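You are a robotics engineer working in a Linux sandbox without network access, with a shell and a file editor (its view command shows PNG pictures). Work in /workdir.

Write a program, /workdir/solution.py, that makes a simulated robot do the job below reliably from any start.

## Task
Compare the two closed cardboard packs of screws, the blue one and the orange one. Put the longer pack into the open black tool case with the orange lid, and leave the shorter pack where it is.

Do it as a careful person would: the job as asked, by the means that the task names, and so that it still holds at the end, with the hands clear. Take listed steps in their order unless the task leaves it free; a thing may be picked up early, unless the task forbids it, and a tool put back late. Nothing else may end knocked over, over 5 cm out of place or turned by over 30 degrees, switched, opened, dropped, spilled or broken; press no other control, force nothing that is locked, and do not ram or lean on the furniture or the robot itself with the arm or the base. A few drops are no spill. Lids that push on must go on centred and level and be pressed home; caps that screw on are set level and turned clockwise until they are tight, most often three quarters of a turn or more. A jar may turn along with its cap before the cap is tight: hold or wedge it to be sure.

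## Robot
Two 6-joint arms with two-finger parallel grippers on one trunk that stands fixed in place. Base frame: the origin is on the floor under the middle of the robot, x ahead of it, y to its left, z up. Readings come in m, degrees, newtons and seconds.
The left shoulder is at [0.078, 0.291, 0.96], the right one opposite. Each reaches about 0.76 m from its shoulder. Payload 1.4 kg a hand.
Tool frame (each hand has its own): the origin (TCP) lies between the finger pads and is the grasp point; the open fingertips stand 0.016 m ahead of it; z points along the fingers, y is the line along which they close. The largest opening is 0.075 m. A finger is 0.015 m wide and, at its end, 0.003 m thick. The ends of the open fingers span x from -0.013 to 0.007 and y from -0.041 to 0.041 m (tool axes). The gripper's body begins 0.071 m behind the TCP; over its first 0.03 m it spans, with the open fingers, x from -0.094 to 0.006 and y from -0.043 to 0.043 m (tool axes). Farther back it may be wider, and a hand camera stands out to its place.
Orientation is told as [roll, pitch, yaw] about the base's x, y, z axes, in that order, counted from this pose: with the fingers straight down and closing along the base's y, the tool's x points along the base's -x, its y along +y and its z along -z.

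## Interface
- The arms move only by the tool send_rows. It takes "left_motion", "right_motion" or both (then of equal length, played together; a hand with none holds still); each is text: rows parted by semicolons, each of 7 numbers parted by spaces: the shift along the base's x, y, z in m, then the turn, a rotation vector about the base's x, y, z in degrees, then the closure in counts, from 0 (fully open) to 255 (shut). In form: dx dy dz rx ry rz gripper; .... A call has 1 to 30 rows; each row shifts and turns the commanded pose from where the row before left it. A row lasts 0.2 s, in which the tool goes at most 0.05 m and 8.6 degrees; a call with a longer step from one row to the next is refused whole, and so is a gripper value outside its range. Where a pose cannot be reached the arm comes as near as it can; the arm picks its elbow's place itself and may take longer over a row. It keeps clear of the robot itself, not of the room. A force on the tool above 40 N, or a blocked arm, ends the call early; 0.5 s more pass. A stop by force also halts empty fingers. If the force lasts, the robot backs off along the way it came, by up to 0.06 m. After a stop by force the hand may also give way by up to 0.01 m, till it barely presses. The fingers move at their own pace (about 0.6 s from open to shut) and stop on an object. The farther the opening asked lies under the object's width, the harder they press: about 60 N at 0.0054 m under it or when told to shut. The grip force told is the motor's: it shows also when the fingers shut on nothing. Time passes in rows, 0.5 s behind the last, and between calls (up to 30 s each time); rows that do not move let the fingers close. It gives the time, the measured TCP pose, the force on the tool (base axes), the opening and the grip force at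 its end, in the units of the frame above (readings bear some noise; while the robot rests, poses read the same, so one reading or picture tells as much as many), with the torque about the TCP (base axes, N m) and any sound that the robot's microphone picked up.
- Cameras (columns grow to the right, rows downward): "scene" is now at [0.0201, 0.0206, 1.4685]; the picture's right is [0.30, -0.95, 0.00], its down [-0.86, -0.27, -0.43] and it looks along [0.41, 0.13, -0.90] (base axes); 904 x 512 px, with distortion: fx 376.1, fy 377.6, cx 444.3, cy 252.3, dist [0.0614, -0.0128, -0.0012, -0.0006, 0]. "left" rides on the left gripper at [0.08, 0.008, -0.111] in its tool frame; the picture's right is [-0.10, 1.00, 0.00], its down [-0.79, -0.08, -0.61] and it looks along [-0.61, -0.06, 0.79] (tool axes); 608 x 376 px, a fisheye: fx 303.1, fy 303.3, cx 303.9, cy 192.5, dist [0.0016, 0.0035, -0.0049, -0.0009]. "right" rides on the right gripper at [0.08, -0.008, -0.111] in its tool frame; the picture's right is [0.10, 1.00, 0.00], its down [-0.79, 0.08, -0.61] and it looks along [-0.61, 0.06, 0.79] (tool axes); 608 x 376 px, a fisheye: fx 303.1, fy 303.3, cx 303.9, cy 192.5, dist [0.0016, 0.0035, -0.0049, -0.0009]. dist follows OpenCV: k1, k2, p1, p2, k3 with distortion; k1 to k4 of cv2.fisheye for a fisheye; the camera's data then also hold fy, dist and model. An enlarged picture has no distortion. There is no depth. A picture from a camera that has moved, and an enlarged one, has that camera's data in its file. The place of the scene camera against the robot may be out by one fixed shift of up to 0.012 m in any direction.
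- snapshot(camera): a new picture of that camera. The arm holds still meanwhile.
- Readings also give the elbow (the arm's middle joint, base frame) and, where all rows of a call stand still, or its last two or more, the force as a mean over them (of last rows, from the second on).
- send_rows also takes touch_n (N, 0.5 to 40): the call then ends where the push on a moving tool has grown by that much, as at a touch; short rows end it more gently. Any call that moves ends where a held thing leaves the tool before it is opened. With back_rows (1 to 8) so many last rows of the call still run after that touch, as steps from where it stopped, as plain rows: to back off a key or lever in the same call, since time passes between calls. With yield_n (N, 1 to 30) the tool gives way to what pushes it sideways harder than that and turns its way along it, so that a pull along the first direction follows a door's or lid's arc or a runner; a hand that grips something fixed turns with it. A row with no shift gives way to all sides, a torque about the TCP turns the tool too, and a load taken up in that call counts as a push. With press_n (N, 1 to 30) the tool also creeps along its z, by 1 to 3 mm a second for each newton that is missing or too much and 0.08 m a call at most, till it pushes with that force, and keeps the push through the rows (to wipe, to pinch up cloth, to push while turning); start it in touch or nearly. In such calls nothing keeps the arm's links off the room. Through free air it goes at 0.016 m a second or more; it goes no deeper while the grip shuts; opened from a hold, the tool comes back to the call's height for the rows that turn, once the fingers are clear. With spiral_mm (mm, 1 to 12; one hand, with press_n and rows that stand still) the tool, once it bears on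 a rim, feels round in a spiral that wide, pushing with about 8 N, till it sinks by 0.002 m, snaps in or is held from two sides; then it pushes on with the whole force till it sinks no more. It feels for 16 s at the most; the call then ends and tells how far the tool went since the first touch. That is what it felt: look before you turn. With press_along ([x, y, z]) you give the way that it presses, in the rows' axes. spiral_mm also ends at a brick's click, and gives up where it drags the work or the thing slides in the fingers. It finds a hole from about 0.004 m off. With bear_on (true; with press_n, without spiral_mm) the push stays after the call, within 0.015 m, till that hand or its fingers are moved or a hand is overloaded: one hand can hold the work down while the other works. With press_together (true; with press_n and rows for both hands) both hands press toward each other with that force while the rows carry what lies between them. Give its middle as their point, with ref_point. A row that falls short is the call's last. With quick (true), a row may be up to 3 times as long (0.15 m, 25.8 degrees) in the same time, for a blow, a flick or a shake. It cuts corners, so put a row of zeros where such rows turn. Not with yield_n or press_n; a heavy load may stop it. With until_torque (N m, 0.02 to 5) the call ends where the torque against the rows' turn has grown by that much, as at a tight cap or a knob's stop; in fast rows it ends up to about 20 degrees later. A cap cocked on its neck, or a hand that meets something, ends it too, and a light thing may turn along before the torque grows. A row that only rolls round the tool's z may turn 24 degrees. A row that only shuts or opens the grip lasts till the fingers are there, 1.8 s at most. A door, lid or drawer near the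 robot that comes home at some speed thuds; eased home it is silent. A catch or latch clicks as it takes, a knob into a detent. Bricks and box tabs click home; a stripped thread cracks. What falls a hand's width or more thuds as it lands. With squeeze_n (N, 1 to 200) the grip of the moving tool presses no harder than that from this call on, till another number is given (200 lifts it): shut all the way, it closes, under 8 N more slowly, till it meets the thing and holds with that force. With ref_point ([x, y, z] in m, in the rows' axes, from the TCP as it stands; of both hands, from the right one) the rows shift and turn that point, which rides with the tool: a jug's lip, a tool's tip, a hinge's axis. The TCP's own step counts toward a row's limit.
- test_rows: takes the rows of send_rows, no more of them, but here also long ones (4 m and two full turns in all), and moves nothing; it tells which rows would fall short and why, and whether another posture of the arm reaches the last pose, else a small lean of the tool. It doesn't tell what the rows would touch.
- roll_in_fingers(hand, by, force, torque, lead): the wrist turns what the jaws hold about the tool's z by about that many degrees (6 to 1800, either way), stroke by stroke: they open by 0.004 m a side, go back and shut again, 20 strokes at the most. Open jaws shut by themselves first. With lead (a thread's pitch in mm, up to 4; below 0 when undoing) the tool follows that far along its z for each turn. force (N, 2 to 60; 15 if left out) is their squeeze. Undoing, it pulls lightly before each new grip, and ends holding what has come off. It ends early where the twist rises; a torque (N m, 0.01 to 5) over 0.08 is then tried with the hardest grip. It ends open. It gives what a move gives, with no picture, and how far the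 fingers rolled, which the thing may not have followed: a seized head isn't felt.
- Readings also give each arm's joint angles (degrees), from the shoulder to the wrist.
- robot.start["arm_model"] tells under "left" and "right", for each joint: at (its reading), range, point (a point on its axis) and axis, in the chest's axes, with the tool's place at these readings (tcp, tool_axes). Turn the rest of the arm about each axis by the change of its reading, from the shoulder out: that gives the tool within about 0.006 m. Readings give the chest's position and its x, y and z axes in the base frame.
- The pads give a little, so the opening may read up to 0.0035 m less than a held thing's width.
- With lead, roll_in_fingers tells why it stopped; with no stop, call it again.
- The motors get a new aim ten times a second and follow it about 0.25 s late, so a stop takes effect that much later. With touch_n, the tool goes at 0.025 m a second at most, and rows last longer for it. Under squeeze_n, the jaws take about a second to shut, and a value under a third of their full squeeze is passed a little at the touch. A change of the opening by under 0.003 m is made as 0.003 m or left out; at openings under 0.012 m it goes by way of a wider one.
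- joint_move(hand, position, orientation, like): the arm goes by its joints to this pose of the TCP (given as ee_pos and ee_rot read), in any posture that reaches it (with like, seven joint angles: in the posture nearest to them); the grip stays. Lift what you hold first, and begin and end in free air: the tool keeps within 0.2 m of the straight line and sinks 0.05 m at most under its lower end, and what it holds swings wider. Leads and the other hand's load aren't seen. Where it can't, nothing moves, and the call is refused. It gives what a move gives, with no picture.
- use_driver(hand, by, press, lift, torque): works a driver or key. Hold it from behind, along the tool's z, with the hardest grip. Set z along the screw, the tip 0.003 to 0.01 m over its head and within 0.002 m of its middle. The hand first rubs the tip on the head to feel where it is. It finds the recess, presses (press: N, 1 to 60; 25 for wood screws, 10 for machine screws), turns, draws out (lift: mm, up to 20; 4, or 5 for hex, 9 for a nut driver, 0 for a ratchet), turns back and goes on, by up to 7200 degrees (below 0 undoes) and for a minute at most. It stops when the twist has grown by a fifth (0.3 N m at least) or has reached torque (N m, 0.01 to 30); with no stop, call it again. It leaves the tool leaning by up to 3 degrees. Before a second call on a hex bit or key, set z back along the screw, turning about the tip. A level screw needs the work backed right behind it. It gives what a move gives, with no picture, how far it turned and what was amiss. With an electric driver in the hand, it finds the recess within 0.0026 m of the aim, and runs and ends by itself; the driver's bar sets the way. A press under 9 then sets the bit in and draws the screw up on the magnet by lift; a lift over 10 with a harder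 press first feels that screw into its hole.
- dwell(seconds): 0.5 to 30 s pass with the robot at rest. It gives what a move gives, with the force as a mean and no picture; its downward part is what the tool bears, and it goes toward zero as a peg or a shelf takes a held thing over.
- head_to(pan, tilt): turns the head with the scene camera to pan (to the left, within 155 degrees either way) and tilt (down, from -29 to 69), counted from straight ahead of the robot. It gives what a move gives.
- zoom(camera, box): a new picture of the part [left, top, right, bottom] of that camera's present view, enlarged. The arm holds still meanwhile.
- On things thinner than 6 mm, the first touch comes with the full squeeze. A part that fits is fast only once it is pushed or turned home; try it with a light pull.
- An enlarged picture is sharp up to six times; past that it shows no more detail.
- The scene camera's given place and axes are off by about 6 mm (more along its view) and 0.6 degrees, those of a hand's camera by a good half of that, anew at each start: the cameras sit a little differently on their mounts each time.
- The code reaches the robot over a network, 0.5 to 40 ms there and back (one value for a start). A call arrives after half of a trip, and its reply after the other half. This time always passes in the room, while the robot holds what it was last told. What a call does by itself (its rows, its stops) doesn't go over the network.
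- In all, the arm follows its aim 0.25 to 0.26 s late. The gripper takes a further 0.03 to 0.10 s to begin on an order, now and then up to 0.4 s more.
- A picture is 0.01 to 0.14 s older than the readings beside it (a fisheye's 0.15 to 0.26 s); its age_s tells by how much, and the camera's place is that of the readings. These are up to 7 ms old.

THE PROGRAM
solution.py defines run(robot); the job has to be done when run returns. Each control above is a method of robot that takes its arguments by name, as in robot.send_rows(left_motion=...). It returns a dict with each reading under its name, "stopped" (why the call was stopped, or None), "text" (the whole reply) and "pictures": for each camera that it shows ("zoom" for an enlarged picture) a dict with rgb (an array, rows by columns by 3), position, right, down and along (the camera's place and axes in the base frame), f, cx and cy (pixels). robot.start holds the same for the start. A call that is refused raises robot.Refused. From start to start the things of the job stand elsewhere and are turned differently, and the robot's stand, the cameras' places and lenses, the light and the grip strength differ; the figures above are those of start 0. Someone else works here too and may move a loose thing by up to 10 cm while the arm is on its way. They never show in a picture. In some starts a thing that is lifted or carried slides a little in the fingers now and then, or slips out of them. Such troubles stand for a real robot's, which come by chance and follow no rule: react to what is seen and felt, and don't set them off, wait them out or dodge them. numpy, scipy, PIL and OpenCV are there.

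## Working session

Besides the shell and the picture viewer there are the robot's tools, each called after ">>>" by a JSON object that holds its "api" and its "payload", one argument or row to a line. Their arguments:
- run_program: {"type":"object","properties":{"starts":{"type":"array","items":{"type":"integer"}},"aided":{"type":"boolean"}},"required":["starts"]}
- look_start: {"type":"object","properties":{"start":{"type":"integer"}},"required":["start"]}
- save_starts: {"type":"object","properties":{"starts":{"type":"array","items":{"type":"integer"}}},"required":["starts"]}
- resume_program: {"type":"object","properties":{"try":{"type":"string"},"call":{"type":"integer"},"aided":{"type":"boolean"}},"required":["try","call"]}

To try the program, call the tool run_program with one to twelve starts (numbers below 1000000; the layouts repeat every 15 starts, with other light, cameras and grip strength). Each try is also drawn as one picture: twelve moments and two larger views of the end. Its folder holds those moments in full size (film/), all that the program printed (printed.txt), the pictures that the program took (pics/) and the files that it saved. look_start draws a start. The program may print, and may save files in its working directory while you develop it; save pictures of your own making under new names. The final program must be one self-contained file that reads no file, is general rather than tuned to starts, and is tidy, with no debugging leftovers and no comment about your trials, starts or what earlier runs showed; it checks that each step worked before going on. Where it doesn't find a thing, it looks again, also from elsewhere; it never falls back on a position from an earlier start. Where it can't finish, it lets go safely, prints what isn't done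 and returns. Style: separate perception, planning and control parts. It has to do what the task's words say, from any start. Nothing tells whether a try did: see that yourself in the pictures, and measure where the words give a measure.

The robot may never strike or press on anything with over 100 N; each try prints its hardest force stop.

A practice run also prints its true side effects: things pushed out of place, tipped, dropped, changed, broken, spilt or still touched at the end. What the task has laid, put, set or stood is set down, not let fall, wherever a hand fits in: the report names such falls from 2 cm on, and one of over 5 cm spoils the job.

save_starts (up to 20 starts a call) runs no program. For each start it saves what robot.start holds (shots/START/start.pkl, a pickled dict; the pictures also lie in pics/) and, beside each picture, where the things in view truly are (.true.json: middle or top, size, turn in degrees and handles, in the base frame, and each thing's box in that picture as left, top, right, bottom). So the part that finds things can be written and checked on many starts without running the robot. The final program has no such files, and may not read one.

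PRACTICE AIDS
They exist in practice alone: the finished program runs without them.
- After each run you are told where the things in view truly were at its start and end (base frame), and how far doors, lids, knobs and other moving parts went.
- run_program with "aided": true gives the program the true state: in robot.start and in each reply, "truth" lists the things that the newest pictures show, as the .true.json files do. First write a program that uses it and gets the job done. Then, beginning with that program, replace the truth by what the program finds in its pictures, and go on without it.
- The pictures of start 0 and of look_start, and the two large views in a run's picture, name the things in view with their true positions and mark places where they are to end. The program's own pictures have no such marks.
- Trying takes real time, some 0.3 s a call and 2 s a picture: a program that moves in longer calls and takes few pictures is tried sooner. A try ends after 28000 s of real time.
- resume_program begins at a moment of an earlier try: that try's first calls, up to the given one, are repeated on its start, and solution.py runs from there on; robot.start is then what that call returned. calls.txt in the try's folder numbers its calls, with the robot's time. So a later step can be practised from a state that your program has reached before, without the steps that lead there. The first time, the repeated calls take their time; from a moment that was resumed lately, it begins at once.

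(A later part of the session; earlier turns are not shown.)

```bash
cd /workdir; cat parts/30_perception.py
```

```text
# ======================================================================================
# Perception
# ======================================================================================

COLOURS = ("blue", "orange")
MOST_MOVED = 0.12   # how far someone may have moved a thing

# Weights on the logarithms of red, green and blue that tell a thing from its surroundings.
REDNESS = np.array([1.0, -1.0, 0.0])
DARKNESS = np.array([-0.25, -0.35, -0.4])
DARK_LEVEL = 12.0
LID_REDNESS = 0.78

# The open fingers' outline as a hand's camera sees it: the rear edge, the outer edge and the tip (tool frame).
FINGER_LINES = (((-0.006, 0.0375, 0.0174), (-0.0338, 0.0375, -0.022), 14),
                ((0.005, 0.0411, 0.0174), (0.006, 0.0428, 0.0), 6),
                ((0.006, 0.0428, 0.0), (0.006, 0.0484, -0.02), 6),
                ((0.006, 0.0484, -0.02), (0.006, 0.0571, -0.04), 6),
                ((0.005, 0.0375, 0.0174), (0.005, 0.0411, 0.0174), 3))

# A rough idea of a pack, only to begin the search with: its half sizes and its top's height over the table.
PACK_GUESS, PACK_TOP_GUESS = np.array([0.046, 0.03, 0.027]), 0.07

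# Points on three faces of a box, in halves of its size.
FACE_POINTS = np.array([np.roll([1.0, a, b], k) for k in range(3)
                        for a, b in itertools.product(np.linspace(-0.92, 0.92, 7), repeat=2)])


@dataclass(frozen=True)
class Sighting:
    """A pack as a picture shows it, the shares of its edges and of its faces that bear it out, and its rank."""
    pack: Box
    support: float
    share: float
    merit: float

    @property
    def likely(self):
        return self.support > 0.5 and self.share > 0.25

    @property
    def sure(self):
        return self.support > 0.7 and self.share > 0.6


class View:
    """A picture with its camera."""

    def __init__(self, picture):
        self.rgb = picture["rgb"]
        self.camera = Pose(np.array(picture["position"], float), Rotation.from_matrix(
            np.column_stack([picture["right"], picture["down"], picture["along"]])).as_matrix())
        self.focal = np.array([picture["f"], picture.get("fy", picture["f"])], float)
        self.middle = np.array([picture["cx"], picture["cy"]], float)
        self.fisheye = picture.get("model") == "fisheye"
        self.dist = np.array(picture.get("dist", np.zeros(5)), float)
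        self.height, self.width = self.rgb.shape[:2]
        levels = self.rgb.astype(np.float32)
        self.log = np.log(cv2.GaussianBlur(levels, (0, 0), 0.9) + DARK_LEVEL)
        smooth = np.log(cv2.GaussianBlur(levels, (0, 0), 1.3) + 3.0)
        self.red, self.blue = smooth[..., 0] - smooth[..., 1], smooth[..., 2] - smooth[..., 1]
        self.usable = np.zeros((self.height, self.width), np.uint8)
        self.usable[2:-2, 2:-2] = 1
        if self.fisheye:
            rows, columns = np.indices(self.usable.shape)
            self.usable[np.hypot(columns - self.middle[0], rows - self.middle[1]) > 0.52 * self.width] = 0

    @property
    def eye(self):
        return self.camera.p

    def ignore_hand(self, tool, opening):
        """Leaves out the part of a hand's picture that the hand itself fills."""
        tip = [(0.006, 0.0, 0.018), (-0.007, 0.0, 0.018), (0.006, 0.004, 0.018)]
        root = [(0.006, 0.0, -0.07), (-0.065, 0.0, -0.07), (-0.046, 0.0, -0.04),
                (0.006, 0.021, -0.04), (0.006, 0.027, -0.052), (0.006, 0.027, -0.07)]
        parts = [(np.array(tip + root) + [0, opening / 2, 0]) * [1, side, 1] for side in (-1, 1)]
        parts.append(block(offset(0, 0, 0), (-0.094, -0.045, -0.11), (0.006, 0.045, -0.052)).corners())
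        for part in parts:
            self.usable[widened(self.silhouette(tool.apply(part)), 5)] = 0

    def ignore_box(self, box):
        self.usable[widened(self.silhouette(box.corners()), 8)] = 0

    def ignore_balls(self, centres, radii):
        for centre, radius in zip(centres, radii):
            pixel = tuple(int(value) for value in np.clip(self.project(centre), -3000, 3000))
            cv2.circle(self.usable, pixel, int((radius + 0.015) / self.pixel_size(centre)), 0, -1)

    def project(self, points):
        x, y, z = np.moveaxis((points - self.camera.p) @ self.camera.R, -1, 0)
        k = self.dist
        if self.fisheye:
            r = np.hypot(x, y) + 1e-12
            t = np.minimum(np.arctan2(r, z), 1.5)
            scale = t * (1 + k[0] * t ** 2 + k[1] * t ** 4 + k[2] * t ** 6 + k[3] * t ** 8) / r
            a, b = x * scale, y * scale
        else:
            a, b = x / np.maximum(z, 1e-3), y / np.maximum(z, 1e-3)
            r2 = np.minimum(a * a + b * b, 3.0)
            scale = 1 + k[0] * r2 + k[1] * r2 ** 2 + k[4] * r2 ** 3
            a, b = (a * scale + 2 * k[2] * a * b + k[3] * (r2 + 2 * a * a),
                    b * scale + k[2] * (r2 + 2 * b * b) + 2 * k[3] * a * b)
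        return np.stack([a, b], -1) * self.focal + self.middle

    def rays(self, pixels):
        plain = ((np.asarray(pixels, float) - self.middle) / self.focal).reshape(-1, 1, 2)
        undistort = cv2.fisheye.undistortPoints if self.fisheye else cv2.undistortPoints
        flat = undistort(plain, np.eye(3), self.dist).reshape(-1, 2)
        rays = np.column_stack([flat, np.ones(len(flat))]) @ self.camera.R.T
        return rays / np.linalg.norm(rays, axis=1, keepdims=True)

    def at_height(self, pixels, z):
        """Where the pixels' rays come down to a height."""
        rays = self.rays(pixels)
        return self.eye + rays * ((z - self.eye[2]) / np.minimum(rays[:, 2], -0.02))[:, None]

    def outline(self, points):
        """The outline in the picture of the points' convex hull."""
        if self.fisheye:
            points = np.linspace(points[:, None], points[None], 7).reshape(-1, 3)
        return cv2.convexHull(np.clip(self.project(points), -3000, 3000).astype(np.float32))[:, 0]

    def silhouette(self, points):
        mask = np.zeros((self.height, self.width), np.uint8)
        return cv2.fillConvexPoly(mask, np.round(self.outline(points) * 8).astype(np.int32), 1, shift=3)

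    def sample(self, image, pixels, interpolation=cv2.INTER_LINEAR):
        flat = pixels.reshape(pixels.shape[0], -1, 2).astype(np.float32)
        values = cv2.remap(image, flat, None, interpolation)
        return values.reshape(pixels.shape[:-1] + image.shape[2:])

    def shows(self, points):
        return self.sample(self.usable, self.project(points), cv2.INTER_NEAREST) > 0

    def pixel_size(self, point):
        return np.linalg.norm(point - self.eye) / self.focal[0]


def widened(mask, pixels):
    return cv2.dilate(mask.astype(np.uint8), np.ones((2 * pixels + 1, 2 * pixels + 1), np.uint8)) > 0


def blobs(mask, least):
    """The pixels (column, row) of each connected patch of a mask, the largest first."""
    mask = cv2.morphologyEx(mask.astype(np.uint8), cv2.MORPH_OPEN, np.ones((3, 3), np.uint8))
    _, labels, stats, _ = cv2.connectedComponentsWithStats(mask)
    order = [i for i in 1 + np.argsort(-stats[1:, cv2.CC_STAT_AREA]) if stats[i, cv2.CC_STAT_AREA] >= least]
    return [np.argwhere(labels == i)[:, ::-1] for i in order]


def camera_offset(view, tool):
    """How far a hand's camera sits from its given place (tool axes), told by where it sees the open fingers."""
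    points, along = [], []
    for (a, b, count), side in itertools.product(FINGER_LINES, (-1, 1)):
        a, b = np.array(a) * [1, side, 1], np.array(b) * [1, side, 1]
        points.append(a + np.outer((np.arange(count) + 0.5) / count, b - a))
        along.append(np.tile(b - a, (count, 1)))
    points, along = np.vstack(points), np.vstack(along)
    tangent = view.project(tool.apply(points + 0.01 * along)) - view.project(tool.apply(points))
    tangent /= np.linalg.norm(tangent, axis=1, keepdims=True)
    across, down = cv2.Sobel(view.log, cv2.CV_32F, 1, 0), cv2.Sobel(view.log, cv2.CV_32F, 0, 1)
    grid = np.array(list(itertools.product(range(-5, 6), repeat=3)), float)
    best = np.zeros(3)
    for step in (0.0018, 0.0004):
        shifts = best + step * grid
        pixels = view.project(tool.apply(points - shifts[:, None]))
        contrast = view.sample(across, pixels) * tangent[:, 1:] - view.sample(down, pixels) * tangent[:, :1]
        best = shifts[np.argmax(np.sqrt(np.linalg.norm(contrast, axis=-1)).mean(1))]
    return best


def edge_marks(view, box, outline_only):
    """Points along the box's edges that face the camera: places (in halves of the box), the edges' directions
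    and the directions that lead away from the box."""
    eye = box.local(view.eye)
    spacing = 6 * view.pixel_size(box.centre)
    places, along, away = [np.zeros((0, 3))], [np.zeros((0, 3))], [np.zeros((0, 3))]
    for k, (si, sj) in itertools.product(range(3), itertools.product((-1, 1), repeat=2)):
        i, j = (k + 1) % 3, (k + 2) % 3
        facing = int(si * eye[i] > box.half[i]) + int(sj * eye[j] > box.half[j])
        if facing == 0 or (facing == 2 and outline_only):
            continue
        count = int(np.clip(2 * box.half[k] / spacing, 4, 30))
        corner = si * np.eye(3)[i] + sj * np.eye(3)[j]
        places.append(corner + np.outer(np.linspace(-0.9, 0.9, count), np.eye(3)[k]))
        along.append(np.tile(np.eye(3)[k], (count, 1)))
        away.append(np.tile(corner, (count, 1)))
    return np.vstack(places), np.vstack(along) @ box.pose.R.T, np.vstack(away) @ box.pose.R.T


def match_edges(view, box, feature, occluders, reach):
    """Looks across the box's edges for the picture's edges, up to reach pixels away.

    With a feature, only the outline is sought, as a drop in that feature; without one, any edge in colour.
    Gives the marks' places on the box, the pixels found, the normals in the picture and the edges' strengths.
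    """
    places, along, away = edge_marks(view, box, outline_only=feature is not None)
    points = box.pose.apply(places * box.half)
    keep = view.shows(points) if len(points) else np.zeros(0, bool)
    for occluder in occluders:
        keep &= ~occluder.hides(view.eye, points)
    places, points, along, away = places[keep], points[keep], along[keep], away[keep]
    if len(points) == 0:
        return places, np.zeros((0, 2)), np.zeros((0, 2)), np.zeros(0)
    pixels = view.project(points)
    tangent = view.project(points + 1e-3 * along) - pixels
    tangent /= np.linalg.norm(tangent, axis=1, keepdims=True) + 1e-9
    normal = tangent[:, ::-1] * [1, -1]
    normal *= np.sign(((view.project(points + 1e-3 * away) - pixels) * normal).sum(1, keepdims=True) + 1e-12)
    steps = np.arange(-np.ceil(reach) - 2, np.ceil(reach) + 3)
    grid = (pixels[:, None, None] + steps[None, :, None, None] * normal[:, None, None]
            + np.arange(-3, 4)[None, None, :, None] * tangent[:, None, None])
    profile = view.sample(view.log, grid).mean(2)
    valid = view.sample(view.usable, grid[:, :, 3], cv2.INTER_NEAREST) > 0
    change = profile[:, :-2] - profile[:, 2:]
    if feature is None:
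        grey = change.mean(-1, keepdims=True)
        strength = np.sqrt(0.5 * grey[..., 0] ** 2 + 2.0 * ((change - grey) ** 2).sum(-1))
    else:
        strength = change @ feature
    before, here, after = strength[:, :-2], strength[:, 1:-1], strength[:, 2:]
    peaks = np.where((here >= before) & (here > after) & valid[:, 2:-2], np.maximum(here, 0.0), 0.0)
    best = np.argmax(peaks * np.exp(-(steps[2:-2] / reach) ** 2), axis=1)
    rows = np.arange(len(best))
    a, b, c = before[rows, best], here[rows, best], after[rows, best]
    shift = steps[2:-2][best] + np.clip(0.5 * (a - c) / np.minimum(a - 2 * b + c, -1e-6), -0.5, 0.5)
    return places, pixels + shift[:, None] * normal, normal, peaks[rows, best]


def fit_edges(view, shape, spread, reaches, occluders=(), start=None):
    """Fits a model of boxes to the picture's edges.

    shape(x) gives the model as (box, feature) pairs; spread tells how far from zero each part of x may be expected.
    Gives x and the share of the visible edges that the picture bears out.
    """
    spread = np.asarray(spread, float)
    x = np.zeros(len(spread)) if start is None else np.array(start, float)
    support = 0.0
    for reach in reaches:
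        parts = shape(x)
        matches = [match_edges(view, box, feature, [b.grown(-0.002) for b, _ in parts if b is not box]
                               + list(occluders), reach) for box, feature in parts]
        found, normal, strength = (np.concatenate([m[i] for m in matches]) for i in (1, 2, 3))
        if len(strength) < 12:
            return x, 0.0

        def misses(values):
            points = [box.pose.apply(m[0] * box.half) for (box, _), m in zip(shape(values), matches)]
            return ((view.project(np.vstack(points)) - found) * normal).sum(1)

        miss = misses(x)
        slopes = np.column_stack([(misses(x + d) - miss) / 0.01 for d in np.diag(0.01 * spread)])
        trust = np.clip((strength - 0.02) / 0.15, 0.0, 1.0)
        scale, step = max(0.3 * reach, 0.6), np.zeros(len(x))
        for _ in range(6):
            weight = trust / (1 + ((miss + slopes @ step) / scale) ** 2) ** 2 / (3 * scale) ** 2
            step = np.linalg.solve(slopes.T @ (slopes * weight[:, None]) + np.eye(len(x)),
                                   -slopes.T @ (weight * miss) - x / spread)
        x = x + step * spread
        support = float(np.mean((strength > 0.05) & (np.abs(misses(x)) < 1.5)))
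    return x, support


def narrowing(first, last=3.0):
    """Search distances in pixels, from coarse to fine."""
    return list(np.geomspace(max(first, last), last, 7)) + [last]


def overlap(outline, other):
    shared, _ = cv2.intersectConvexConvex(outline, other)
    return shared / (cv2.contourArea(outline) + cv2.contourArea(other) - shared + 1e-9)


def case_parts(case):
    return [(case.body(), DARKNESS), (case.lid(), REDNESS)]


def refit_case(view, case, spread=0.03, height_spread=0.03, occluders=()):
    """The case's pose from its edges, near a guess, and the share of its edges that bear it out."""
    def moved(x):
        return Case(case.pose.nudged(x[:3], x[3] * UP))

    x, support = fit_edges(view, lambda x: case_parts(moved(x)), [spread, spread, height_spread, 3 * spread],
                           narrowing(0.8 * spread / view.pixel_size(case.body().centre)),
                           case.fittings() + list(occluders))
    return moved(x), support


def guess_cases(view):
    """The likeliest poses of the case by its orange lid, with every heading tried."""
    orange = (view.red > 0.58) & (view.blue < -0.22) & (view.usable > 0)
    patches = blobs(cv2.morphologyEx(orange.astype(np.uint8), cv2.MORPH_CLOSE, np.ones((5, 5), np.uint8)), 150)
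    if not patches:
        return []
    lid = max(patches, key=lambda p: (view.red[p[:, 1], p[:, 0]] - 0.58).sum())
    hull = cv2.convexHull(lid.astype(np.float32))[:, 0]
    ray = view.rays(lid.mean(0))[0]
    brightness = view.log.mean(-1)
    guesses = []
    for yaw in np.radians(np.arange(0, 360, 5)):
        lid_offset, distance = Case(level_pose(np.zeros(3), yaw)).lid().centre, 1.0
        for _ in range(4):
            case = Case(level_pose(view.eye + distance * ray - lid_offset, yaw))
            outline = view.outline(case.lid().corners())
            distance *= np.sqrt(cv2.contourArea(outline) / cv2.contourArea(hull))
        body = (view.silhouette(case.body().corners()) > 0) & ~orange
        if body.any():
            guesses.append((overlap(outline, hull) - 0.25 * brightness[body].mean(), case))
    return [case for _, case in sorted(guesses, key=lambda guess: -guess[0])[:4]]


def find_case(view, last=None):
    """Finds the case by its lid, or round the place where it last stood; or None."""
    fits = [refit_case(view, case, 0.05, 0.06) for case in guess_cases(view)]
    if last is not None:
        case, support = refit_case(view, last, 0.01, 0.005)
        if support > 0.7:
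            return case
        fits.append((case, support + 0.1))
        for x, y in itertools.product((-0.06, 0.0, 0.06), repeat=2):
            fits.append(refit_case(view, Case(last.pose.shifted([x, y, 0.0])), 0.04, 0.005))
    case, support = max(fits, key=lambda fit: fit[1], default=(None, 0.0))
    return case if support > 0.5 else None


def upright(box):
    """The same box with its z as near upward as can be and its x along the longer of the other sides."""
    z = int(np.argmax(np.abs(box.pose.R[2])))
    x, y = sorted({0, 1, 2} - {z}, key=lambda k: -box.half[k])
    up, ahead = box.pose.R[:, z] * np.sign(box.pose.R[2, z]), box.pose.R[:, x]
    return Box(Pose(box.centre, np.column_stack([ahead, np.cross(up, ahead), up])), box.half[[x, y, z]])


def paint(view, colour):
    """The pixels that have a pack's printed colour."""
    if colour == "blue":
        return (view.red < -0.32) & (view.blue > 0.0) & (view.blue < 0.42)
    return (view.red > 0.35) & (view.blue < -0.3)


def free_pixels(view, boxes):
    """The usable pixels that show none of these boxes."""
    free = view.usable > 0
    for box in boxes:
        free &= view.silhouette(box.grown(0.008).corners()) == 0
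    return free


def refit_pack(view, pack, shift, lean, yaw, size=1e-5, occluders=(), reach=0.012):
    """A pack's box from its edges, near a guess. The spreads tell how far each may differ from the guess."""
    def moved(x):
        return Box(pack.pose.nudged(x[:3] - x[8] * UP, x[3:6]), pack.half + x[6:])

    spread = np.concatenate([np.broadcast_to(shift, 3), [lean, lean, yaw], np.broadcast_to(size, 3)])
    x, support = fit_edges(view, lambda x: [(moved(x), None)], spread,
                           narrowing(reach / view.pixel_size(pack.centre), 2.5), occluders)
    return moved(x), support


def painted_tops(view, colour, case):
    """Middle, heading and sides of each patch that could be the printed top of a pack on the case's table."""
    tops, height = [], case.table_z + PACK_TOP_GUESS
    for patch in blobs(paint(view, colour) & free_pixels(view, [case.lid()]), 30)[:8]:
        middle, sides, angle = cv2.minAreaRect(view.at_height(patch, height)[:, :2].astype(np.float32))
        if 0.05 < max(sides) < 0.17 and 0.03 < min(sides) < 0.11:
            yaw = np.radians(angle if sides[0] > sides[1] else angle + 90)
            tops.append((np.array([*middle, height]), yaw, max(sides), min(sides)))
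    return tops


def measure_pack(view, colour, case):
    """Finds a pack that lies with its printed top up and in full view, and measures it."""
    best, best_support = None, 0.6
    for middle, yaw, length, width in painted_tops(view, colour, case):
        half = np.array([length / 2, *PACK_GUESS[1:]])
        for side in (0, -1, 1):
            # The colour runs a little way down the labelled side, so the top may lie off the patch's middle.
            guess = Box(level_pose(middle, yaw) @ offset(0, side * (width / 2 - half[1]), -half[2]), half)
            pack, support = refit_pack(view, guess, (0.01, 0.01, 1e-4), 0.04 if view.fisheye else 1e-3, 0.15,
                                       (0.008, 0.0015, 0.002), [case.lid()], reach=0.006)
            if support > best_support and view.shows(pack.corners()[1::2]).all():
                best, best_support = pack, support
    return best


def card(view):
    """The pixels that have the colour of bare cardboard."""
    return (view.red > 0.1) & (view.red < 0.4) & (view.blue < -0.27) & (view.log.mean(-1) > np.log(35.0))


def colour_odds(view, colour, ignored=()):
    """Two maps that tell how a pixel speaks for (+1) or against (-1) this pack's print and its bare card."""
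    telling = free_pixels(view, ignored) & (view.red < LID_REDNESS)
    odds = (2.0 * np.dstack([paint(view, colour), card(view)]) - 1.0) * telling[..., None]
    return cv2.GaussianBlur(odds.astype(np.float32), (0, 0), 1.5)


def colour_gain(view, odds, poses, half, hiding=()):
    """How many square degrees of the picture's colours packs at these poses explain, and how many they would fill.

    The ends are of bare card; a long face is printed, bare, or bears a label, which tells nothing.
    """
    eye = poses.inverse().apply(view.eye[None])
    facing = np.sign(eye)
    points = poses.apply(FACE_POINTS * facing * half)
    values = view.sample(odds, view.project(points))
    for box in hiding:
        values[box.hides(view.eye, points)] = 0.0
    printed, bare = np.moveaxis(values.reshape(len(points), 3, -1, 2).mean(2), -1, 0)
    faces = np.where(half == half.max(), bare, np.maximum(np.maximum(printed, bare), 0.0))
    distance = np.linalg.norm(eye - np.eye(3) * facing * half, axis=-1)
    areas = np.maximum(np.abs(eye[:, 0]) - half, 0.0) * 4 * half.prod() / half / distance ** 3 * np.degrees(1) ** 2
    return (areas * faces).sum(-1), areas.sum(-1)


def judge_pack(view, odds, pack, hiding=()):
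    """The colour gain of one pack, and the share that this is of its size in the picture."""
    gain, area = colour_gain(view, odds, stacked([pack.pose]), pack.half, hiding)
    return gain[0], gain[0] / (area[0] + 1e-9)


def seek_pack(view, odds, half, middle, hiding):
    """The pose near a point, about level and with any heading, in which a resting pack best explains the colours."""
    ray = (middle - view.eye) / max(view.eye[2] - middle[2], 0.3 * np.linalg.norm(middle - view.eye))

    def poses(x, y, foot, yaw, roll, pitch):
        axes = turn(2, yaw) @ turn(1, pitch) @ turn(0, roll)
        raised = foot + np.abs(axes[..., 2, :]) @ half - half[2]
        return Pose(middle + np.stack([x, y, 0 * x], -1) - np.multiply.outer(raised, ray), axes)

    def merit(*x):
        gain, area = colour_gain(view, odds, poses(*x), half, hiding)
        return gain - 0.5 * area * (x[4] ** 2 + x[5] ** 2)

    bounds = [(-0.05, 0.05)] * 2 + [(-0.014, 0.014), (-2.0, 2.0)] + [(-0.35, 0.35)] * 2
    return Box(poses(*best_of(merit, bounds, rounds=50, crowd=90)), half)


def locate_pack(view, colour, last, case, other, radius):
    """Sights a pack of known size within a radius of where it last was, on whichever side it lies now; or None."""
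    hiding = case.shell() + [other]
    odds = colour_odds(view, colour, [case.lid(), other])

    def judged(guess, shift, lean):
        reach = min(0.006, 8 * view.pixel_size(guess.centre))
        pack, support = refit_pack(view, guess, shift, lean, 0.1, occluders=hiding, reach=reach)
        gain, share = judge_pack(view, odds, pack, hiding)
        return Sighting(upright(pack), support, share, gain * (0.5 + support))

    sightings = [judged(last, 0.004, 0.02)]
    if radius > 0 and not sightings[0].sure:
        lying = np.sort(last.half)[::-1]
        for patch in blobs(widened(odds.max(-1) > 0.5, 1), 0.0005 / view.pixel_size(last.centre) ** 2)[:10]:
            for half in (lying, np.roll(lying, -1)):
                middle = view.at_height(patch.mean(0), case.table_z + 0.01 + half[2])[0]
                if np.linalg.norm(middle - last.centre) < radius + 0.04:
                    sightings.append(judged(seek_pack(view, odds, half, middle, hiding), (0.008, 0.008, 0.004), 0.1))
    return max((sighting for sighting in sightings if sighting.likely), key=lambda s: s.merit, default=None)


def register(view, tool, case, packs, spread):
    """Brings a hand's picture and the known things into agreement.

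    The things may shift together, and the hand may be turned about its TCP, by about spread (metres, radians).
    Gives the common shift, the hand's turn, the case and the packs, or None if the picture bears nothing out.
    """
    colours = list(packs)
    spreads = np.array([spread[0]] * 3 + [spread[1]] * 3 + [0.003] * 3 + [0.008] + [0.003] * 3 * len(colours))

    def as_seen(pose, twist):
        return tool @ tool.nudged(np.zeros(3), twist).inverse() @ pose

    def things(x):
        return (Case(case.pose.nudged(x[:3] + x[6:9], x[9] * UP)),
                {c: Box(packs[c].pose.shifted(x[:3] + x[10 + 3 * i:13 + 3 * i]), packs[c].half)
                 for i, c in enumerate(colours)})

    def shape(x):
        new_case, new_packs = things(x)
        return (case_parts(Case(as_seen(new_case.pose, x[3:6])))
                + [(Box(as_seen(pack.pose, x[3:6]), pack.half), None) for pack in new_packs.values()])

    def start_from(chosen):
        def merit(*x):
            x, total = np.stack(x, -1), 0.0
            for c in chosen:
                gain, area = colour_gain(view, odds[c], as_seen(packs[c].pose.shifted(x[:, :3]), x[:, 3:]), packs[c].half)
                total += gain / area.mean()
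            return total - 0.005 * ((x / spreads[:6]) ** 2).sum(-1)

        x = best_of(merit, [(-3 * s, 3 * s) for s in spreads[:6]], rounds=30, crowd=60)
        return np.concatenate([x, np.zeros(len(spreads) - 6)])

    odds = {c: colour_odds(view, c, [case.lid()]) for c in colours if view.shows(packs[c].corners()).sum() >= 3}
    groups = [group for size in (1, 2) for group in itertools.combinations(odds, size)]
    reach = view.focal[0] * (spread[1] + spread[0] / 0.3)
    trials = [(None, 0.35 * reach), (None, 0.8 * reach)] + [(start_from(group), 0.25 * reach) for group in groups]
    fits = [fit_edges(view, shape, spreads, narrowing(first), case.fittings(), start) for start, first in trials]
    x, support = max(fits, key=lambda fit: fit[1] - 0.005 * np.sum((fit[0] / spreads) ** 2))
    return (x[:3], x[3:6], *things(x)) if support > 0.45 else None


def held_pack(view, colour, tool, pack):
    """Where a pack lies in the fingers: it can only slide between the pads and turn about their line."""
    odds = colour_odds(view, colour)

    def poses(ahead, sunk, turned):
        return tool @ Pose(np.stack([ahead, 0 * ahead, sunk], -1), turn(1, turned)) @ tool.inverse() @ pack.pose

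    def merit(*x):
        gain, area = colour_gain(view, odds, poses(*x), pack.half)
        return gain - area * (20 * (x[0] ** 2 + x[1] ** 2) + 0.05 * x[2] ** 2)

    rough = poses(*best_of(merit, [(-0.03, 0.03), (-0.03, 0.03), (-1.0, 1.0)], rounds=25, crowd=45))

    def moved(x):
        return Box(rough.nudged(tool.R @ x[:3], tool.R @ x[3:]), pack.half)

    x, support = fit_edges(view, lambda x: [(moved(x), None)], [0.004, 0.002, 0.004, 0.02, 0.08, 0.02], narrowing(8.0))
    return moved(x) if support > 0.4 and judge_pack(view, odds, moved(x))[1] > 0.3 else None


class Scene:
    """What is known of the case and the packs."""

    def __init__(self):
        self.case, self.packs = None, {}
        self.colour = None          # that of the longer pack
        self.home = None            # the spot that it first lay on
        self.fresh = False          # whether its place was seen, not guessed

    @property
    def pack(self):
        return self.packs[self.colour]

    @property
    def other_colour(self):
        return COLOURS[1 - COLOURS.index(self.colour)]

    @property
    def other(self):
        return self.packs[self.other_colour]

    def resting(self, carrying):
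        return {colour: pack for colour, pack in self.packs.items() if not (carrying and colour == self.colour)}

    def obstacles(self, carrying):
        if self.case is None:
            return []
        return self.case.solids() + [self.case.table()] + list(self.resting(carrying).values())

    def in_case(self):
        """Whether the longer pack lies between the case's walls and below its rim."""
        hollow = self.case.hollow()
        between = np.abs(hollow.local(self.pack.centre))[:2] < hollow.half[:2]
        return between.all() and self.pack.corners()[:, 2].max() < self.case.table_z + Case.HEIGHT + 0.005

    def measure(self, view, colour):
        pack = measure_pack(view, colour, self.case)
        if pack is not None:
            self.packs.setdefault(colour, pack)

    def compare(self):
        self.colour = max(COLOURS, key=lambda colour: self.packs[colour].half[0])
        self.home, self.fresh = foot(self.pack), True

    def align(self, view, tool, spread, carrying):
        """Moves the things to where a hand's picture shows them. Gives their shift and the hand's turn, or None."""
        fit = register(view, tool, self.case, self.resting(carrying), spread)
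        if fit is None:
            return None
        shift, twist, self.case, packs = fit
        self.packs.update(packs)
        if self.home is not None:
            self.home = self.home + shift
        return shift, twist

    def relocate(self, view, radius):
        """Finds the packs again, the longer one within a radius. Tells whether that one was found."""
        top = self.other.corners()[1::2]
        hidden = any(box.hides(view.eye, top).any() for box in self.case.shell() + [self.pack])
        if view.shows(top).all() and not hidden:
            other = locate_pack(view, self.other_colour, self.other, self.case, self.pack, MOST_MOVED)
            if other is not None and other.sure:
                self.packs[self.other_colour] = other.pack
        found = locate_pack(view, self.colour, self.pack, self.case, self.other, radius)
        if found is not None:
            self.packs[self.colour] = found.pack
        self.fresh = found is not None
        return self.fresh

    def note_release(self, pack, height):
        """The pack has left the fingers at this pose, and is expected to lie level on a height."""
        pack = upright(pack)
        place = [*pack.centre[:2], height + pack.half[2]]
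        self.packs[self.colour] = Box(level_pose(place, heading_of(pack.pose)), pack.half)
        self.fresh = False
```

```bash
cd /workdir; for d in runs/01[1-4]*; do echo $d; grep -i -e setback $d/printed.txt | cut -c1-150; done; grep -v -e refit_case runs/014_start0/debug.txt | cut -c1-200 | sed -n 1,110p
```

```text
runs/011_start0
[56] Setback: the right hand met something on its way
[74] Setback: the right hand met something on its way
[86] Setback: the pack has moved
[112] Setback: the case is not where it was
runs/011_start1
runs/011_start2
runs/011_start4
[25] Setback: the left arm stopped in row 5 (left hand): the force on the tool changed by as much as was asked; the commande
runs/011_start5
runs/011_start6
runs/011_start7
runs/011_start8
[18] Setback: the left hand met something on its way
[71] Setback: the right hand met something on its way
[95] Setback: the case is not where it was
runs/012_start1
runs/013_start4
runs/014_start0
[59] Setback: the right arm stopped in row 7 (right hand): the arm was blocked; the commanded pose is now the measured one
[95] Setback: the right arm stopped in row 7 (right hand): the arm was blocked; the commanded pose is now the measured one
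runs/014_start4
[33] Setback: the left arm stopped in row 7 (left hand): the held thing left the tool; the commanded pose is now the measure
runs/014_start8
[24] Setback: the pack is not in the fingers
[1]       TRUTH ('screw box', 0.101) [449. 152. 497.] -45.0 0
[1]       TRUTH ('open tool case', 0.4) [ 727. -104.  515.] 155.0 0
[1]    send l 5 lag [ 0.2 -0.1  0.  -0.2 -0.1  0.2] q29,85 tcp [374.5 131.  904. ] miss [-0.3 -1.6  0.3] W0.0 Fz -2 op 75.0 0N  
[2]    send l 11 lag [-0.1  0.2  0.1 -0.1  0.  -0.1] q15,90 tcp [348.1 433.6 968.3] miss [-0.2  0.6 -2. ] W0.0 Fz 1 op 75.0 0N  
[3]    send r 5 lag [ 0.   0.4 -0.8  0.3 -0.   0.1] q23,85 tcp [ 362.6 -156.5  945.7] miss [1.8 1.3 1. ] W0.0 Fz -2 op 75.0 0N  
[4]    send r 10 lag [-0.1  0.1  0.2 -0.2 -0.2  0. ] q15,90 tcp [ 347.8 -434.3  968.1] miss [ 0.1  0.1 -1.8] W0.0 Fz -0 op 75.0 0N  
[6] find_case 0.2s [ 734.3 -135.   431.9] 155.3
[8] measure_pack 0.1s blue [550.3 240.2 483.1] yaw 135.1 lean 0.0 size [86.  60.1 51.6]
[9] measure_pack 0.1s orange [460.8 147.9 479.6] yaw 135.2 lean 0.0 size [103.5  61.4  58.6]
[9] PRINT Lengths: blue 86 mm, orange 103 mm
[9] choose_plan 7.6s left case=False margin 8.5 grip [-0.1  0.   6.4] tilt 11 goal [460.8 147.9 479.6] yaw -131 lean 0
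[10] plan_route 0.0s ok
[11]       TRUTH ('raw-edged shelf', 0.24) [491. 195. 459.] 45.0 0
[11]       TRUTH ('screw box', 0.085) [541. 244. 493.] -45.0 0
[11]    send l 15 lag [ 0.  -0.1 -0.2 -0.9 -0.1 -0.1] q66,94 tcp [437.4 167.9 612.1] miss [ 5.3 -2.   1.3] W0.0 Fz 2 op 75.0 0N  
[12] register 0.6s shift [-8.2 -0.   6. ] twist [ 0.5 -1.1 -1.9] case [ 720.2 -132.8  444.1] 155.1 support ['27 0.63', '102 0.85', '98 1.00']
[12] locate_pack 0.0s blue [543.8 241.4 487.2] yaw 135.1 lean 0.2 moved [ 0.9  0.1 -0.9] sup 0.73 sh 0.61
[12] locate_pack 0.0s orange [451.2 146.2 488.6] yaw 135.3 lean 0.0 moved [-0.3  0.2  0.7] sup 1.00 sh 0.88
[12] choose_plan 7.8s left case=False margin 13.9 grip [ 0.1 -0.   6.5] tilt 12 goal [451.2 146.2 488.6] yaw -131 lean 0
[12] plan_route 0.0s ok
[13]    send l 4 lag [-0.   0.1 -0.5  0.  -0.2 -0. ] q76,87 tcp [438.4 157.6 561.8] miss [ 2.9 -1.5  0.5] W0.0 Fz 3 op 75.0 0N  
[14] register 0.5s shift [-0.9 -0.3  0.7] twist [-0.   0.1 -0.1] case [ 719.1 -132.9  444.5] 155.1 support ['20 0.75', '120 0.80', '123 1.00']
[14] locate_pack 2.2s blue [545.7 242.  485.3] yaw -44.1 lean 3.7 moved [ 2.7  1.  -2.4] sup 0.85 sh 0.59
[14] locate_pack 0.0s orange [450.  145.9 490.4] yaw 135.4 lean 0.0 moved [-0.1  0.1  0.2] sup 0.99 sh 0.91
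[15]    send l 3 lag [ 0.  -0.2  0.2 -0.4 -0.2 -0.1] q78,85 tcp [442.8 154.7 555.6] miss [-1.7 -0.1  0.8] W0.0 Fz 3 op 75.0 0N  
[16]    send l 3 lag [ 0.1 -0.2 -0.1  0.2 -0.2  0. ] q79,84 tcp [442.7 154.  549.5] miss [-0.7 -0.2  1. ] W0.0 Fz 3 op 75.0 0N  
[17]    send l 3 lag [ 0.1 -0.1 -0.3  0.2 -0.2  0.1] q80,83 tcp [443.  152.9 543.6] miss [-0.1 -0.   0.9] W0.0 Fz 3 op 75.0 0N  
[18] register 0.7s shift [ 0.  -0.1  0.2] twist [-0.1  0.2 -0. ] case [ 719.2 -132.9  444.7] 155.0 support ['18 0.83', '129 0.79', '139 1.00']
[18] locate_pack 2.4s blue [545.7 241.8 485.5] yaw -44.1 lean 3.2 moved [ 2.7  1.1 -2.3] sup 0.79 sh 0.57
[18] locate_pack 0.0s orange [450.  145.7 491.1] yaw 135.4 lean 0.0 moved [-0.   0.   0.1] sup 0.96 sh 0.92
[19]    send l 3 lag [ 0.2 -0.1 -0.2  0.1  0.   0.2] q82,81 tcp [444.5 150.9 536.4] miss [-0.3  0.5 -0.4] W0.0 Fz 4 op 75.0 0N  
[20]    send l 3 lag [ 0.1  0.1 -0.4  0.1  0.1  0.2] q83,80 tcp [444.9 150.6 529.2] miss [ 0.4 -0.3 -0.9] W0.0 Fz 4 op 75.0 0N  
[21]       TRUTH ('hinge screw packet', 0.116) [894. 181. 476.] -20.0 0
[21]    send l 3 lag [ 0.  -0.1 -0.1 -0.2  0.1  0.2] q85,77 tcp [446.9 148.3 521.7] miss [-0.4  0.9 -1.1] W0.0 Fz 3 op 75.0 0N  
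[22]    send l 3 lag [ 0.  -0.  -0.  -0.2 -0.   0.2] q87,75 tcp [447.3 148.1 513.7] miss [ 0.3 -0.1 -0.8] W0.0 Fz 3 op 75.0 0N  
[23]    send l 3 lag [ 0.1 -0.2 -0.  -0.2 -0.   0.3] q89,73 tcp [448.5 146.9 505.4] miss [ 0.2  0.  -0.1] W0.0 Fz 3 op 75.0 0N  
[24]    send l 4 lag [ 0.1 -0.1 -0.1 -0.2 -0.   0.3] q91,71 tcp [449.7 145.8 498.1] miss [ 0.2 -0.  -0.5] W0.0 Fz 3 op 75.0 0N  
[25]    send l 5 lag [ 0.1 -0.2  0.3 -0.6 -0.  -0. ] q91,71 tcp [450.  145.4 498.4] miss [-0.2  0.4 -0.8] W0.0 Fz 4 op 58.0 45N  
[26]    send l 5 lag [ 0.1  0.2 -0.1  0.   0.1  0. ] q91,71 tcp [450.4 146.3 499.3] miss [-0.8 -0.3 -1.3] W0.0 Fz -4 op 58.0 45N  
[27]       TRUTH ('screw box', 0.101) [448. 152. 547.] -45.0 0
[27]    send l 8 lag [ 0.1  0.1 -0.1  0.1  0.   0.1] q80,80 tcp [451.1 146.9 550.1] miss [-0.7 -0.6 -0.8] W5.5 Fz -8 op 58.0 44N  
[28] held_pack 0.1s grip [0.2 0.1 7. ] -> [ 1.5 -0.4  7.5] turned 1.6
[28] register 0.2s shift [0.8 0.7 0.5] twist [-0.   0.2 -0.2] case [ 720.  -132.1  445.2] 155.0 support ['0 0.00', '129 0.83']
[28] plan_route 0.0s ok
[29]       TRUTH ('screw box', 0.101) [445. 145. 544.] 48.0 2
[29]    send l 23 lag [ 0.1  0.1 -0.1  0.1  0.   0.2] q80,81 tcp [450.2 145.7 546.6] miss [-0.2 -0.4 -0.5] W5.1 Fz -7 op 58.0 45N  
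[30]    send l 3 lag [ 0.1  0.1 -0.1  0.2  0.   0.2] q80,81 tcp [450.4 146.  546.6] miss [-0.4 -0.7 -0.5] W4.9 Fz -7 op 58.0 44N  
[31] held_pack 0.1s grip [ 1.5 -0.4  7.5] -> [ 1.1 -0.4  6.6] turned 0.2
[31] register 0.1s shift [-0.2  0.5 -0.1] twist [ 0.   0.1 -0.1] case [ 719.7 -131.4  445.1] 155.1 support ['40 0.62', '0 0.00']
[32]       TRUTH ('screw box', 0.101) [448. 144. 544.] 49.0 2
[32]    send l 3 lag [-0.1 -0.   0.5 -0.3 -0.1 -0. ] q80,80 tcp [452.6 144.6 546.3] miss [-2.4  1.1 -1.1] W4.9 Fz -1 op 58.0 45N  
[33]       TRUTH ('screw box', 0.101) [443. 146. 527.] 49.0 2
[33]    send l 5 lag [-0.1  0.1 -0.  -0.3 -0.1 -0.1] q84,79 tcp [447.8 146.4 528.7] miss [ 2.4 -0.7  0. ] W4.9 Fz -1 op 58.0 45N  
[34]       TRUTH ('screw box', 0.101) [443. 146. 508.] 49.0 2
[34]    send l 5 lag [-0.   0.1 -0.4  0.2 -0.1 -0.1] q87,76 tcp [448.2 146.8 510.2] miss [ 2.  -1.1  1. ] W4.9 Fz -1 op 58.0 45N  
[35]       TRUTH ('screw box', 0.101) [445. 145. 504.] 49.0 2
[35]    send l 3 lag [-0.2  0.1 -0.4  0.3 -0.1 -0.1] q89,74 tcp [449.9 144.2 505.6] miss [0.3 1.5 0.2] W4.9 Fz -1 op 58.0 44N  
[36]       TRUTH ('screw box', 0.101) [447. 145. 500.] 49.0 2
[36]    send l 3 lag [-0.1  0.   0.1 -0.  -0.1 -0.1] q90,72 tcp [452.3 145.6 501.7] miss [-2.1  0.1 -0.4] W4.9 Fz -1 op 58.0 45N  
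[37]    send l 3 lag [-0.2  0.5 -0.1 -0.5 -0.1 -0.1] q90,72 tcp [451.  144.5 500.3] miss [-0.8  1.2 -3.4] W4.9 Fz 1 op 58.0 44N  
[38]    send l 3 lag [-0.1  1.2 -0.4 -1.1 -0.1 -0.2] q90,72 tcp [451.6 145.6 499.8] miss [-1.4  0.1 -7.4] W4.9 Fz 5 op 58.0 44N  
[39]       TRUTH ('screw box', 0.101) [447. 145. 498.] 49.0 2
[39]    send l 5 lag [-0.1  0.1 -0.1  0.  -0.2  0. ] q90,72 tcp [451.2 145.5 499.8] miss [ 0.3  0.3 -0. ] W4.9 Fz -2 op 58.0 44N  
[40]    send l 2 lag [-0.1  0.1 -0.1  0.  -0.2  0. ] q90,72 tcp [451.2 145.4 499.9] miss [ 0.3  0.4 -0.1] W0.0 Fz -2 op 75.0 0N  
[41]    send l 8 lag [-0.   0.2 -0.2  0.1 -0.1  0.1] q77,83 tcp [451.  145.6 566. ] miss [ 0.2 -0.2 -0.9] W0.0 Fz -3 op 75.0 0N  
[42] register 0.5s shift [-0.7  0.1 -1.6] twist [-0.2  0.1  0.3] case [ 719.4 -131.8  443.8] 155.1 support ['42 0.64', '63 0.65', '127 0.98']
[42] locate_pack 0.0s orange [451.3 145.4 489.9] yaw -131.1 lean 0.2 moved [ 0.1  0.1 -0.1] sup 0.96 sh 0.79
[42] plan_route 0.0s ok
[43]    send l 16 lag [ 0.1  0.2  0.1 -0.1  0.   0. ] q15,90 tcp [347.3 434.4 967.7] miss [ 0.6 -0.2 -1.4] W0.0 Fz -1 op 75.0 0N  
[43] choose_plan 5.0s right case=True margin 14.0 grip [10.6 -0.  14.1] tilt 57 goal [606.2 -94.4 497.3] yaw 163 lean 20
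[44] plan_route 1.2s ok
[45]    send r 18 lag [-0.1  0.   0.4 -0.7 -0.2  0. ] q75,71 tcp [407.5  94.4 621.7] miss [-0.   0.1 -0.7] W0.0 Fz 3 op 75.0 0N  
[46] register 0.5s shift [-2.6 22.7  8. ] twist [-0.5  3.4 -2.1] case [ 717.7 -108.   452.4] 155.1 support ['56 1.00', '59 0.80', '89 0.98']
[46] locate_pack 1.2s blue [546.8 273.4 490.2] yaw -44.4 lean 3.7 moved [ 5.8  7.  -5. ] sup 0.80 sh 0.27
[46] locate_pack 0.0s orange [446.9 167.9 497.4] yaw -131.7 lean 0.2 moved [ 0.1 -0.3  0.1] sup 0.96 sh 0.67
[46] choose_plan 3.7s right case=True margin 8.2 grip [ 0.  -0.  14.3] tilt 47 goal [592.4 -72.4 496.4] yaw 160 lean 9
[46] plan_route 0.0s ok
[47]    send r 6 lag [ 0.1  0.3 -0.3 -0.2  0.  -0.1] q86,80 tcp [410.8 126.7 563.9] miss [-0.1  0.3 -1.1] W0.0 Fz 2 op 75.0 0N  
[48] register 0.6s shift [-2.2  0.3  7. ] twist [-0.3  0.1  0.4] case [ 715.3 -107.5  459.5] 155.1 support ['36 0.72', '68 0.56', '123 0.99']
[48] locate_pack 0.0s blue None
[48] locate_pack 0.0s orange [443.4 167.3 507.4] yaw -131.8 lean 0.3 moved [-0.2 -0.5  0.2] sup 0.97 sh 0.68
[49]    send r 4 lag [ 0.1  0.  -0.3  0.4  0.2  0.2] q87,77 tcp [413.3 134.4 562. ] miss [0.5 0.1 1.4] W0.0 Fz 4 op 75.0 0N  
[50]    send r 4 lag [ 0.1 -0.  -0.3  0.5  0.2  0.1] q89,75 tcp [417.  136.7 557.8] miss [-0.3  1.   1.5] W0.0 Fz 4 op 75.0 0N  
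[51] register 0.6s shift [ 0.4 -0.9  0.4] twist [-0.1  0.   0.2] case [ 715.7 -108.6  460.1] 155.1 support ['33 0.76', '73 0.59', '132 1.00']
[51] locate_pack 0.0s blue None
[51] locate_pack 0.0s orange [443.9 166.1 507.9] yaw -131.8 lean 0.3 moved [-0.  -0.1 -0. ] sup 0.97 sh 0.71
[52]    send r 4 lag [ 0.1 -0.  -0.  -0.3  0.3 -0. ] q91,70 tcp [422.1 142.5 552.9] miss [ 0.1 -0.4 -0.1] W0.0 Fz 3 op 75.0 0N  
[53]    send r 4 lag [ 0.  -0.  -0.2  0.   0.2  0. ] q93,67 tcp [426.  147.5 546.6] miss [ 0.6 -0.6  0.1] W0.0 Fz 4 op 75.0 0N  
[54]    send r 4 lag [ 0.   0.1 -0.5  0.4  0.1 -0.1] q96,62 tcp [431.  151.7 540.8] miss [-0.1  0.1 -0.2] W0.0 Fz 4 op 75.0 0N  
[55]    send r 5 lag [-0.  -0.3  0.1  0.1  0.1 -0.1] q99,57 tcp [435.  157.1 533.3] miss [ 0.2 -0.5  1.1] W0.0 Fz 4 op 75.0 0N  
[56]    send r 5 lag [ 0.1 -0.1 -0.2  0.2  0.1 -0. ] q101,52 tcp [440.  161.4 528. ] miss [-0.4 -0.   0.3] W0.0 Fz 5 op 75.0 0N  
[57]    send r 5 lag [ 0.1 -0.1  0.   0.1  0.1 -0.1] q105,45 tcp [444.5 166.7 522.3] miss [-0.6 -0.5 -0.1] W0.0 Fz 5 op 75.0 0N  
[58]    send r 5 lag [ 0.1 -0.1  0.1  0.1  0.1  0.1] q105,45 tcp [444.5 166.9 522.3] miss [-0.4 -0.6  0.1] W0.0 Fz 4 op 57.7 46N  
[59]    send r 5 lag [0. 0. 0. 0. 0. 0.] q105,45 tcp [445.  167.2 522.8] miss [-0.2 -0.4 -0.4] W0.0 Fz -2 op 57.7 45N stopped in row 7 (right hand): the arm was blocked; the commanded pose is now the 
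[59] PRINT Setback: the right arm stopped in row 7 (right hand): the arm was blocked; the commanded pose is now the measured one
[61]       TRUTH ('screw box', 0.101) [451. 151. 580.] 49.0 1
[61]    send r 10 lag [ 0.  -0.3  1.2  0.9 -0.2  0.4] q86,65 tcp [450.7 173.6 609.8] miss [-5.8 -6.4 -5.7] W5.5 Fz -10 op 57.7 46N  
[61] plan_spot 0.3s right case=False margin 30.0 grip [-0.8  0.1 14.4] tilt 47 goal [441.8 168.3 500.9] yaw -116 lean 0
[62]       TRUTH ('screw box', 0.101) [448. 147. 578.] 49.0 1
[62] plan_route 0.0s ok
[63]       TRUTH ('screw box', 0.101) [446. 150. 545.] 64.0 2
[63]    send r 6 lag [-0.   0.6 -0.9  1.9 -0.1 -0.1] q93,59 tcp [445.7 172.3 571.9] miss [-3.4 -3.4 -6.6] W5.5 Fz 1 op 57.7 46N  
[64]       TRUTH ('screw box', 0.101) [443. 147. 540.] 64.0 2
[64]    send r 3 lag [-0.   0.2 -0.6  1.1 -0.1 -0. ] q94,58 tcp [443.1 169.8 566.9] miss [-0.8 -0.9 -1.6] W4.6 Fz -1 op 57.7 46N  
[65] held_pack 0.1s grip [-0.8  0.1 14.4] -> [-1.3 -0.7 13.3] turned 0.5
[65] register 0.1s shift [ 0.  -0.2 -0. ] twist [0.2 0.  0. ] case [ 715.8 -108.9  460.1] 155.1 support ['14 1.00', '0 0.00']
[66]    send r 3 lag [-0.   0.2 -0.5  0.3  0.1 -0.1] q94,58 tcp [441.5 170.3 565.5] miss [ 0.2 -0.6 -1.3] W4.6 Fz -0 op 57.7 46N  
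[67]       TRUTH ('screw box', 0.101) [443. 147. 521.] 64.0 2
[67]    send r 5 lag [ 0.1  0.3 -0.6  1.   0.  -0.1] q98,54 tcp [442.9 169.4 548.1] miss [-1.2  0.3 -0.3] W4.6 Fz 1 op 57.7 46N  
[68]       TRUTH ('screw box', 0.101) [443. 146. 503.] 64.0 2
```

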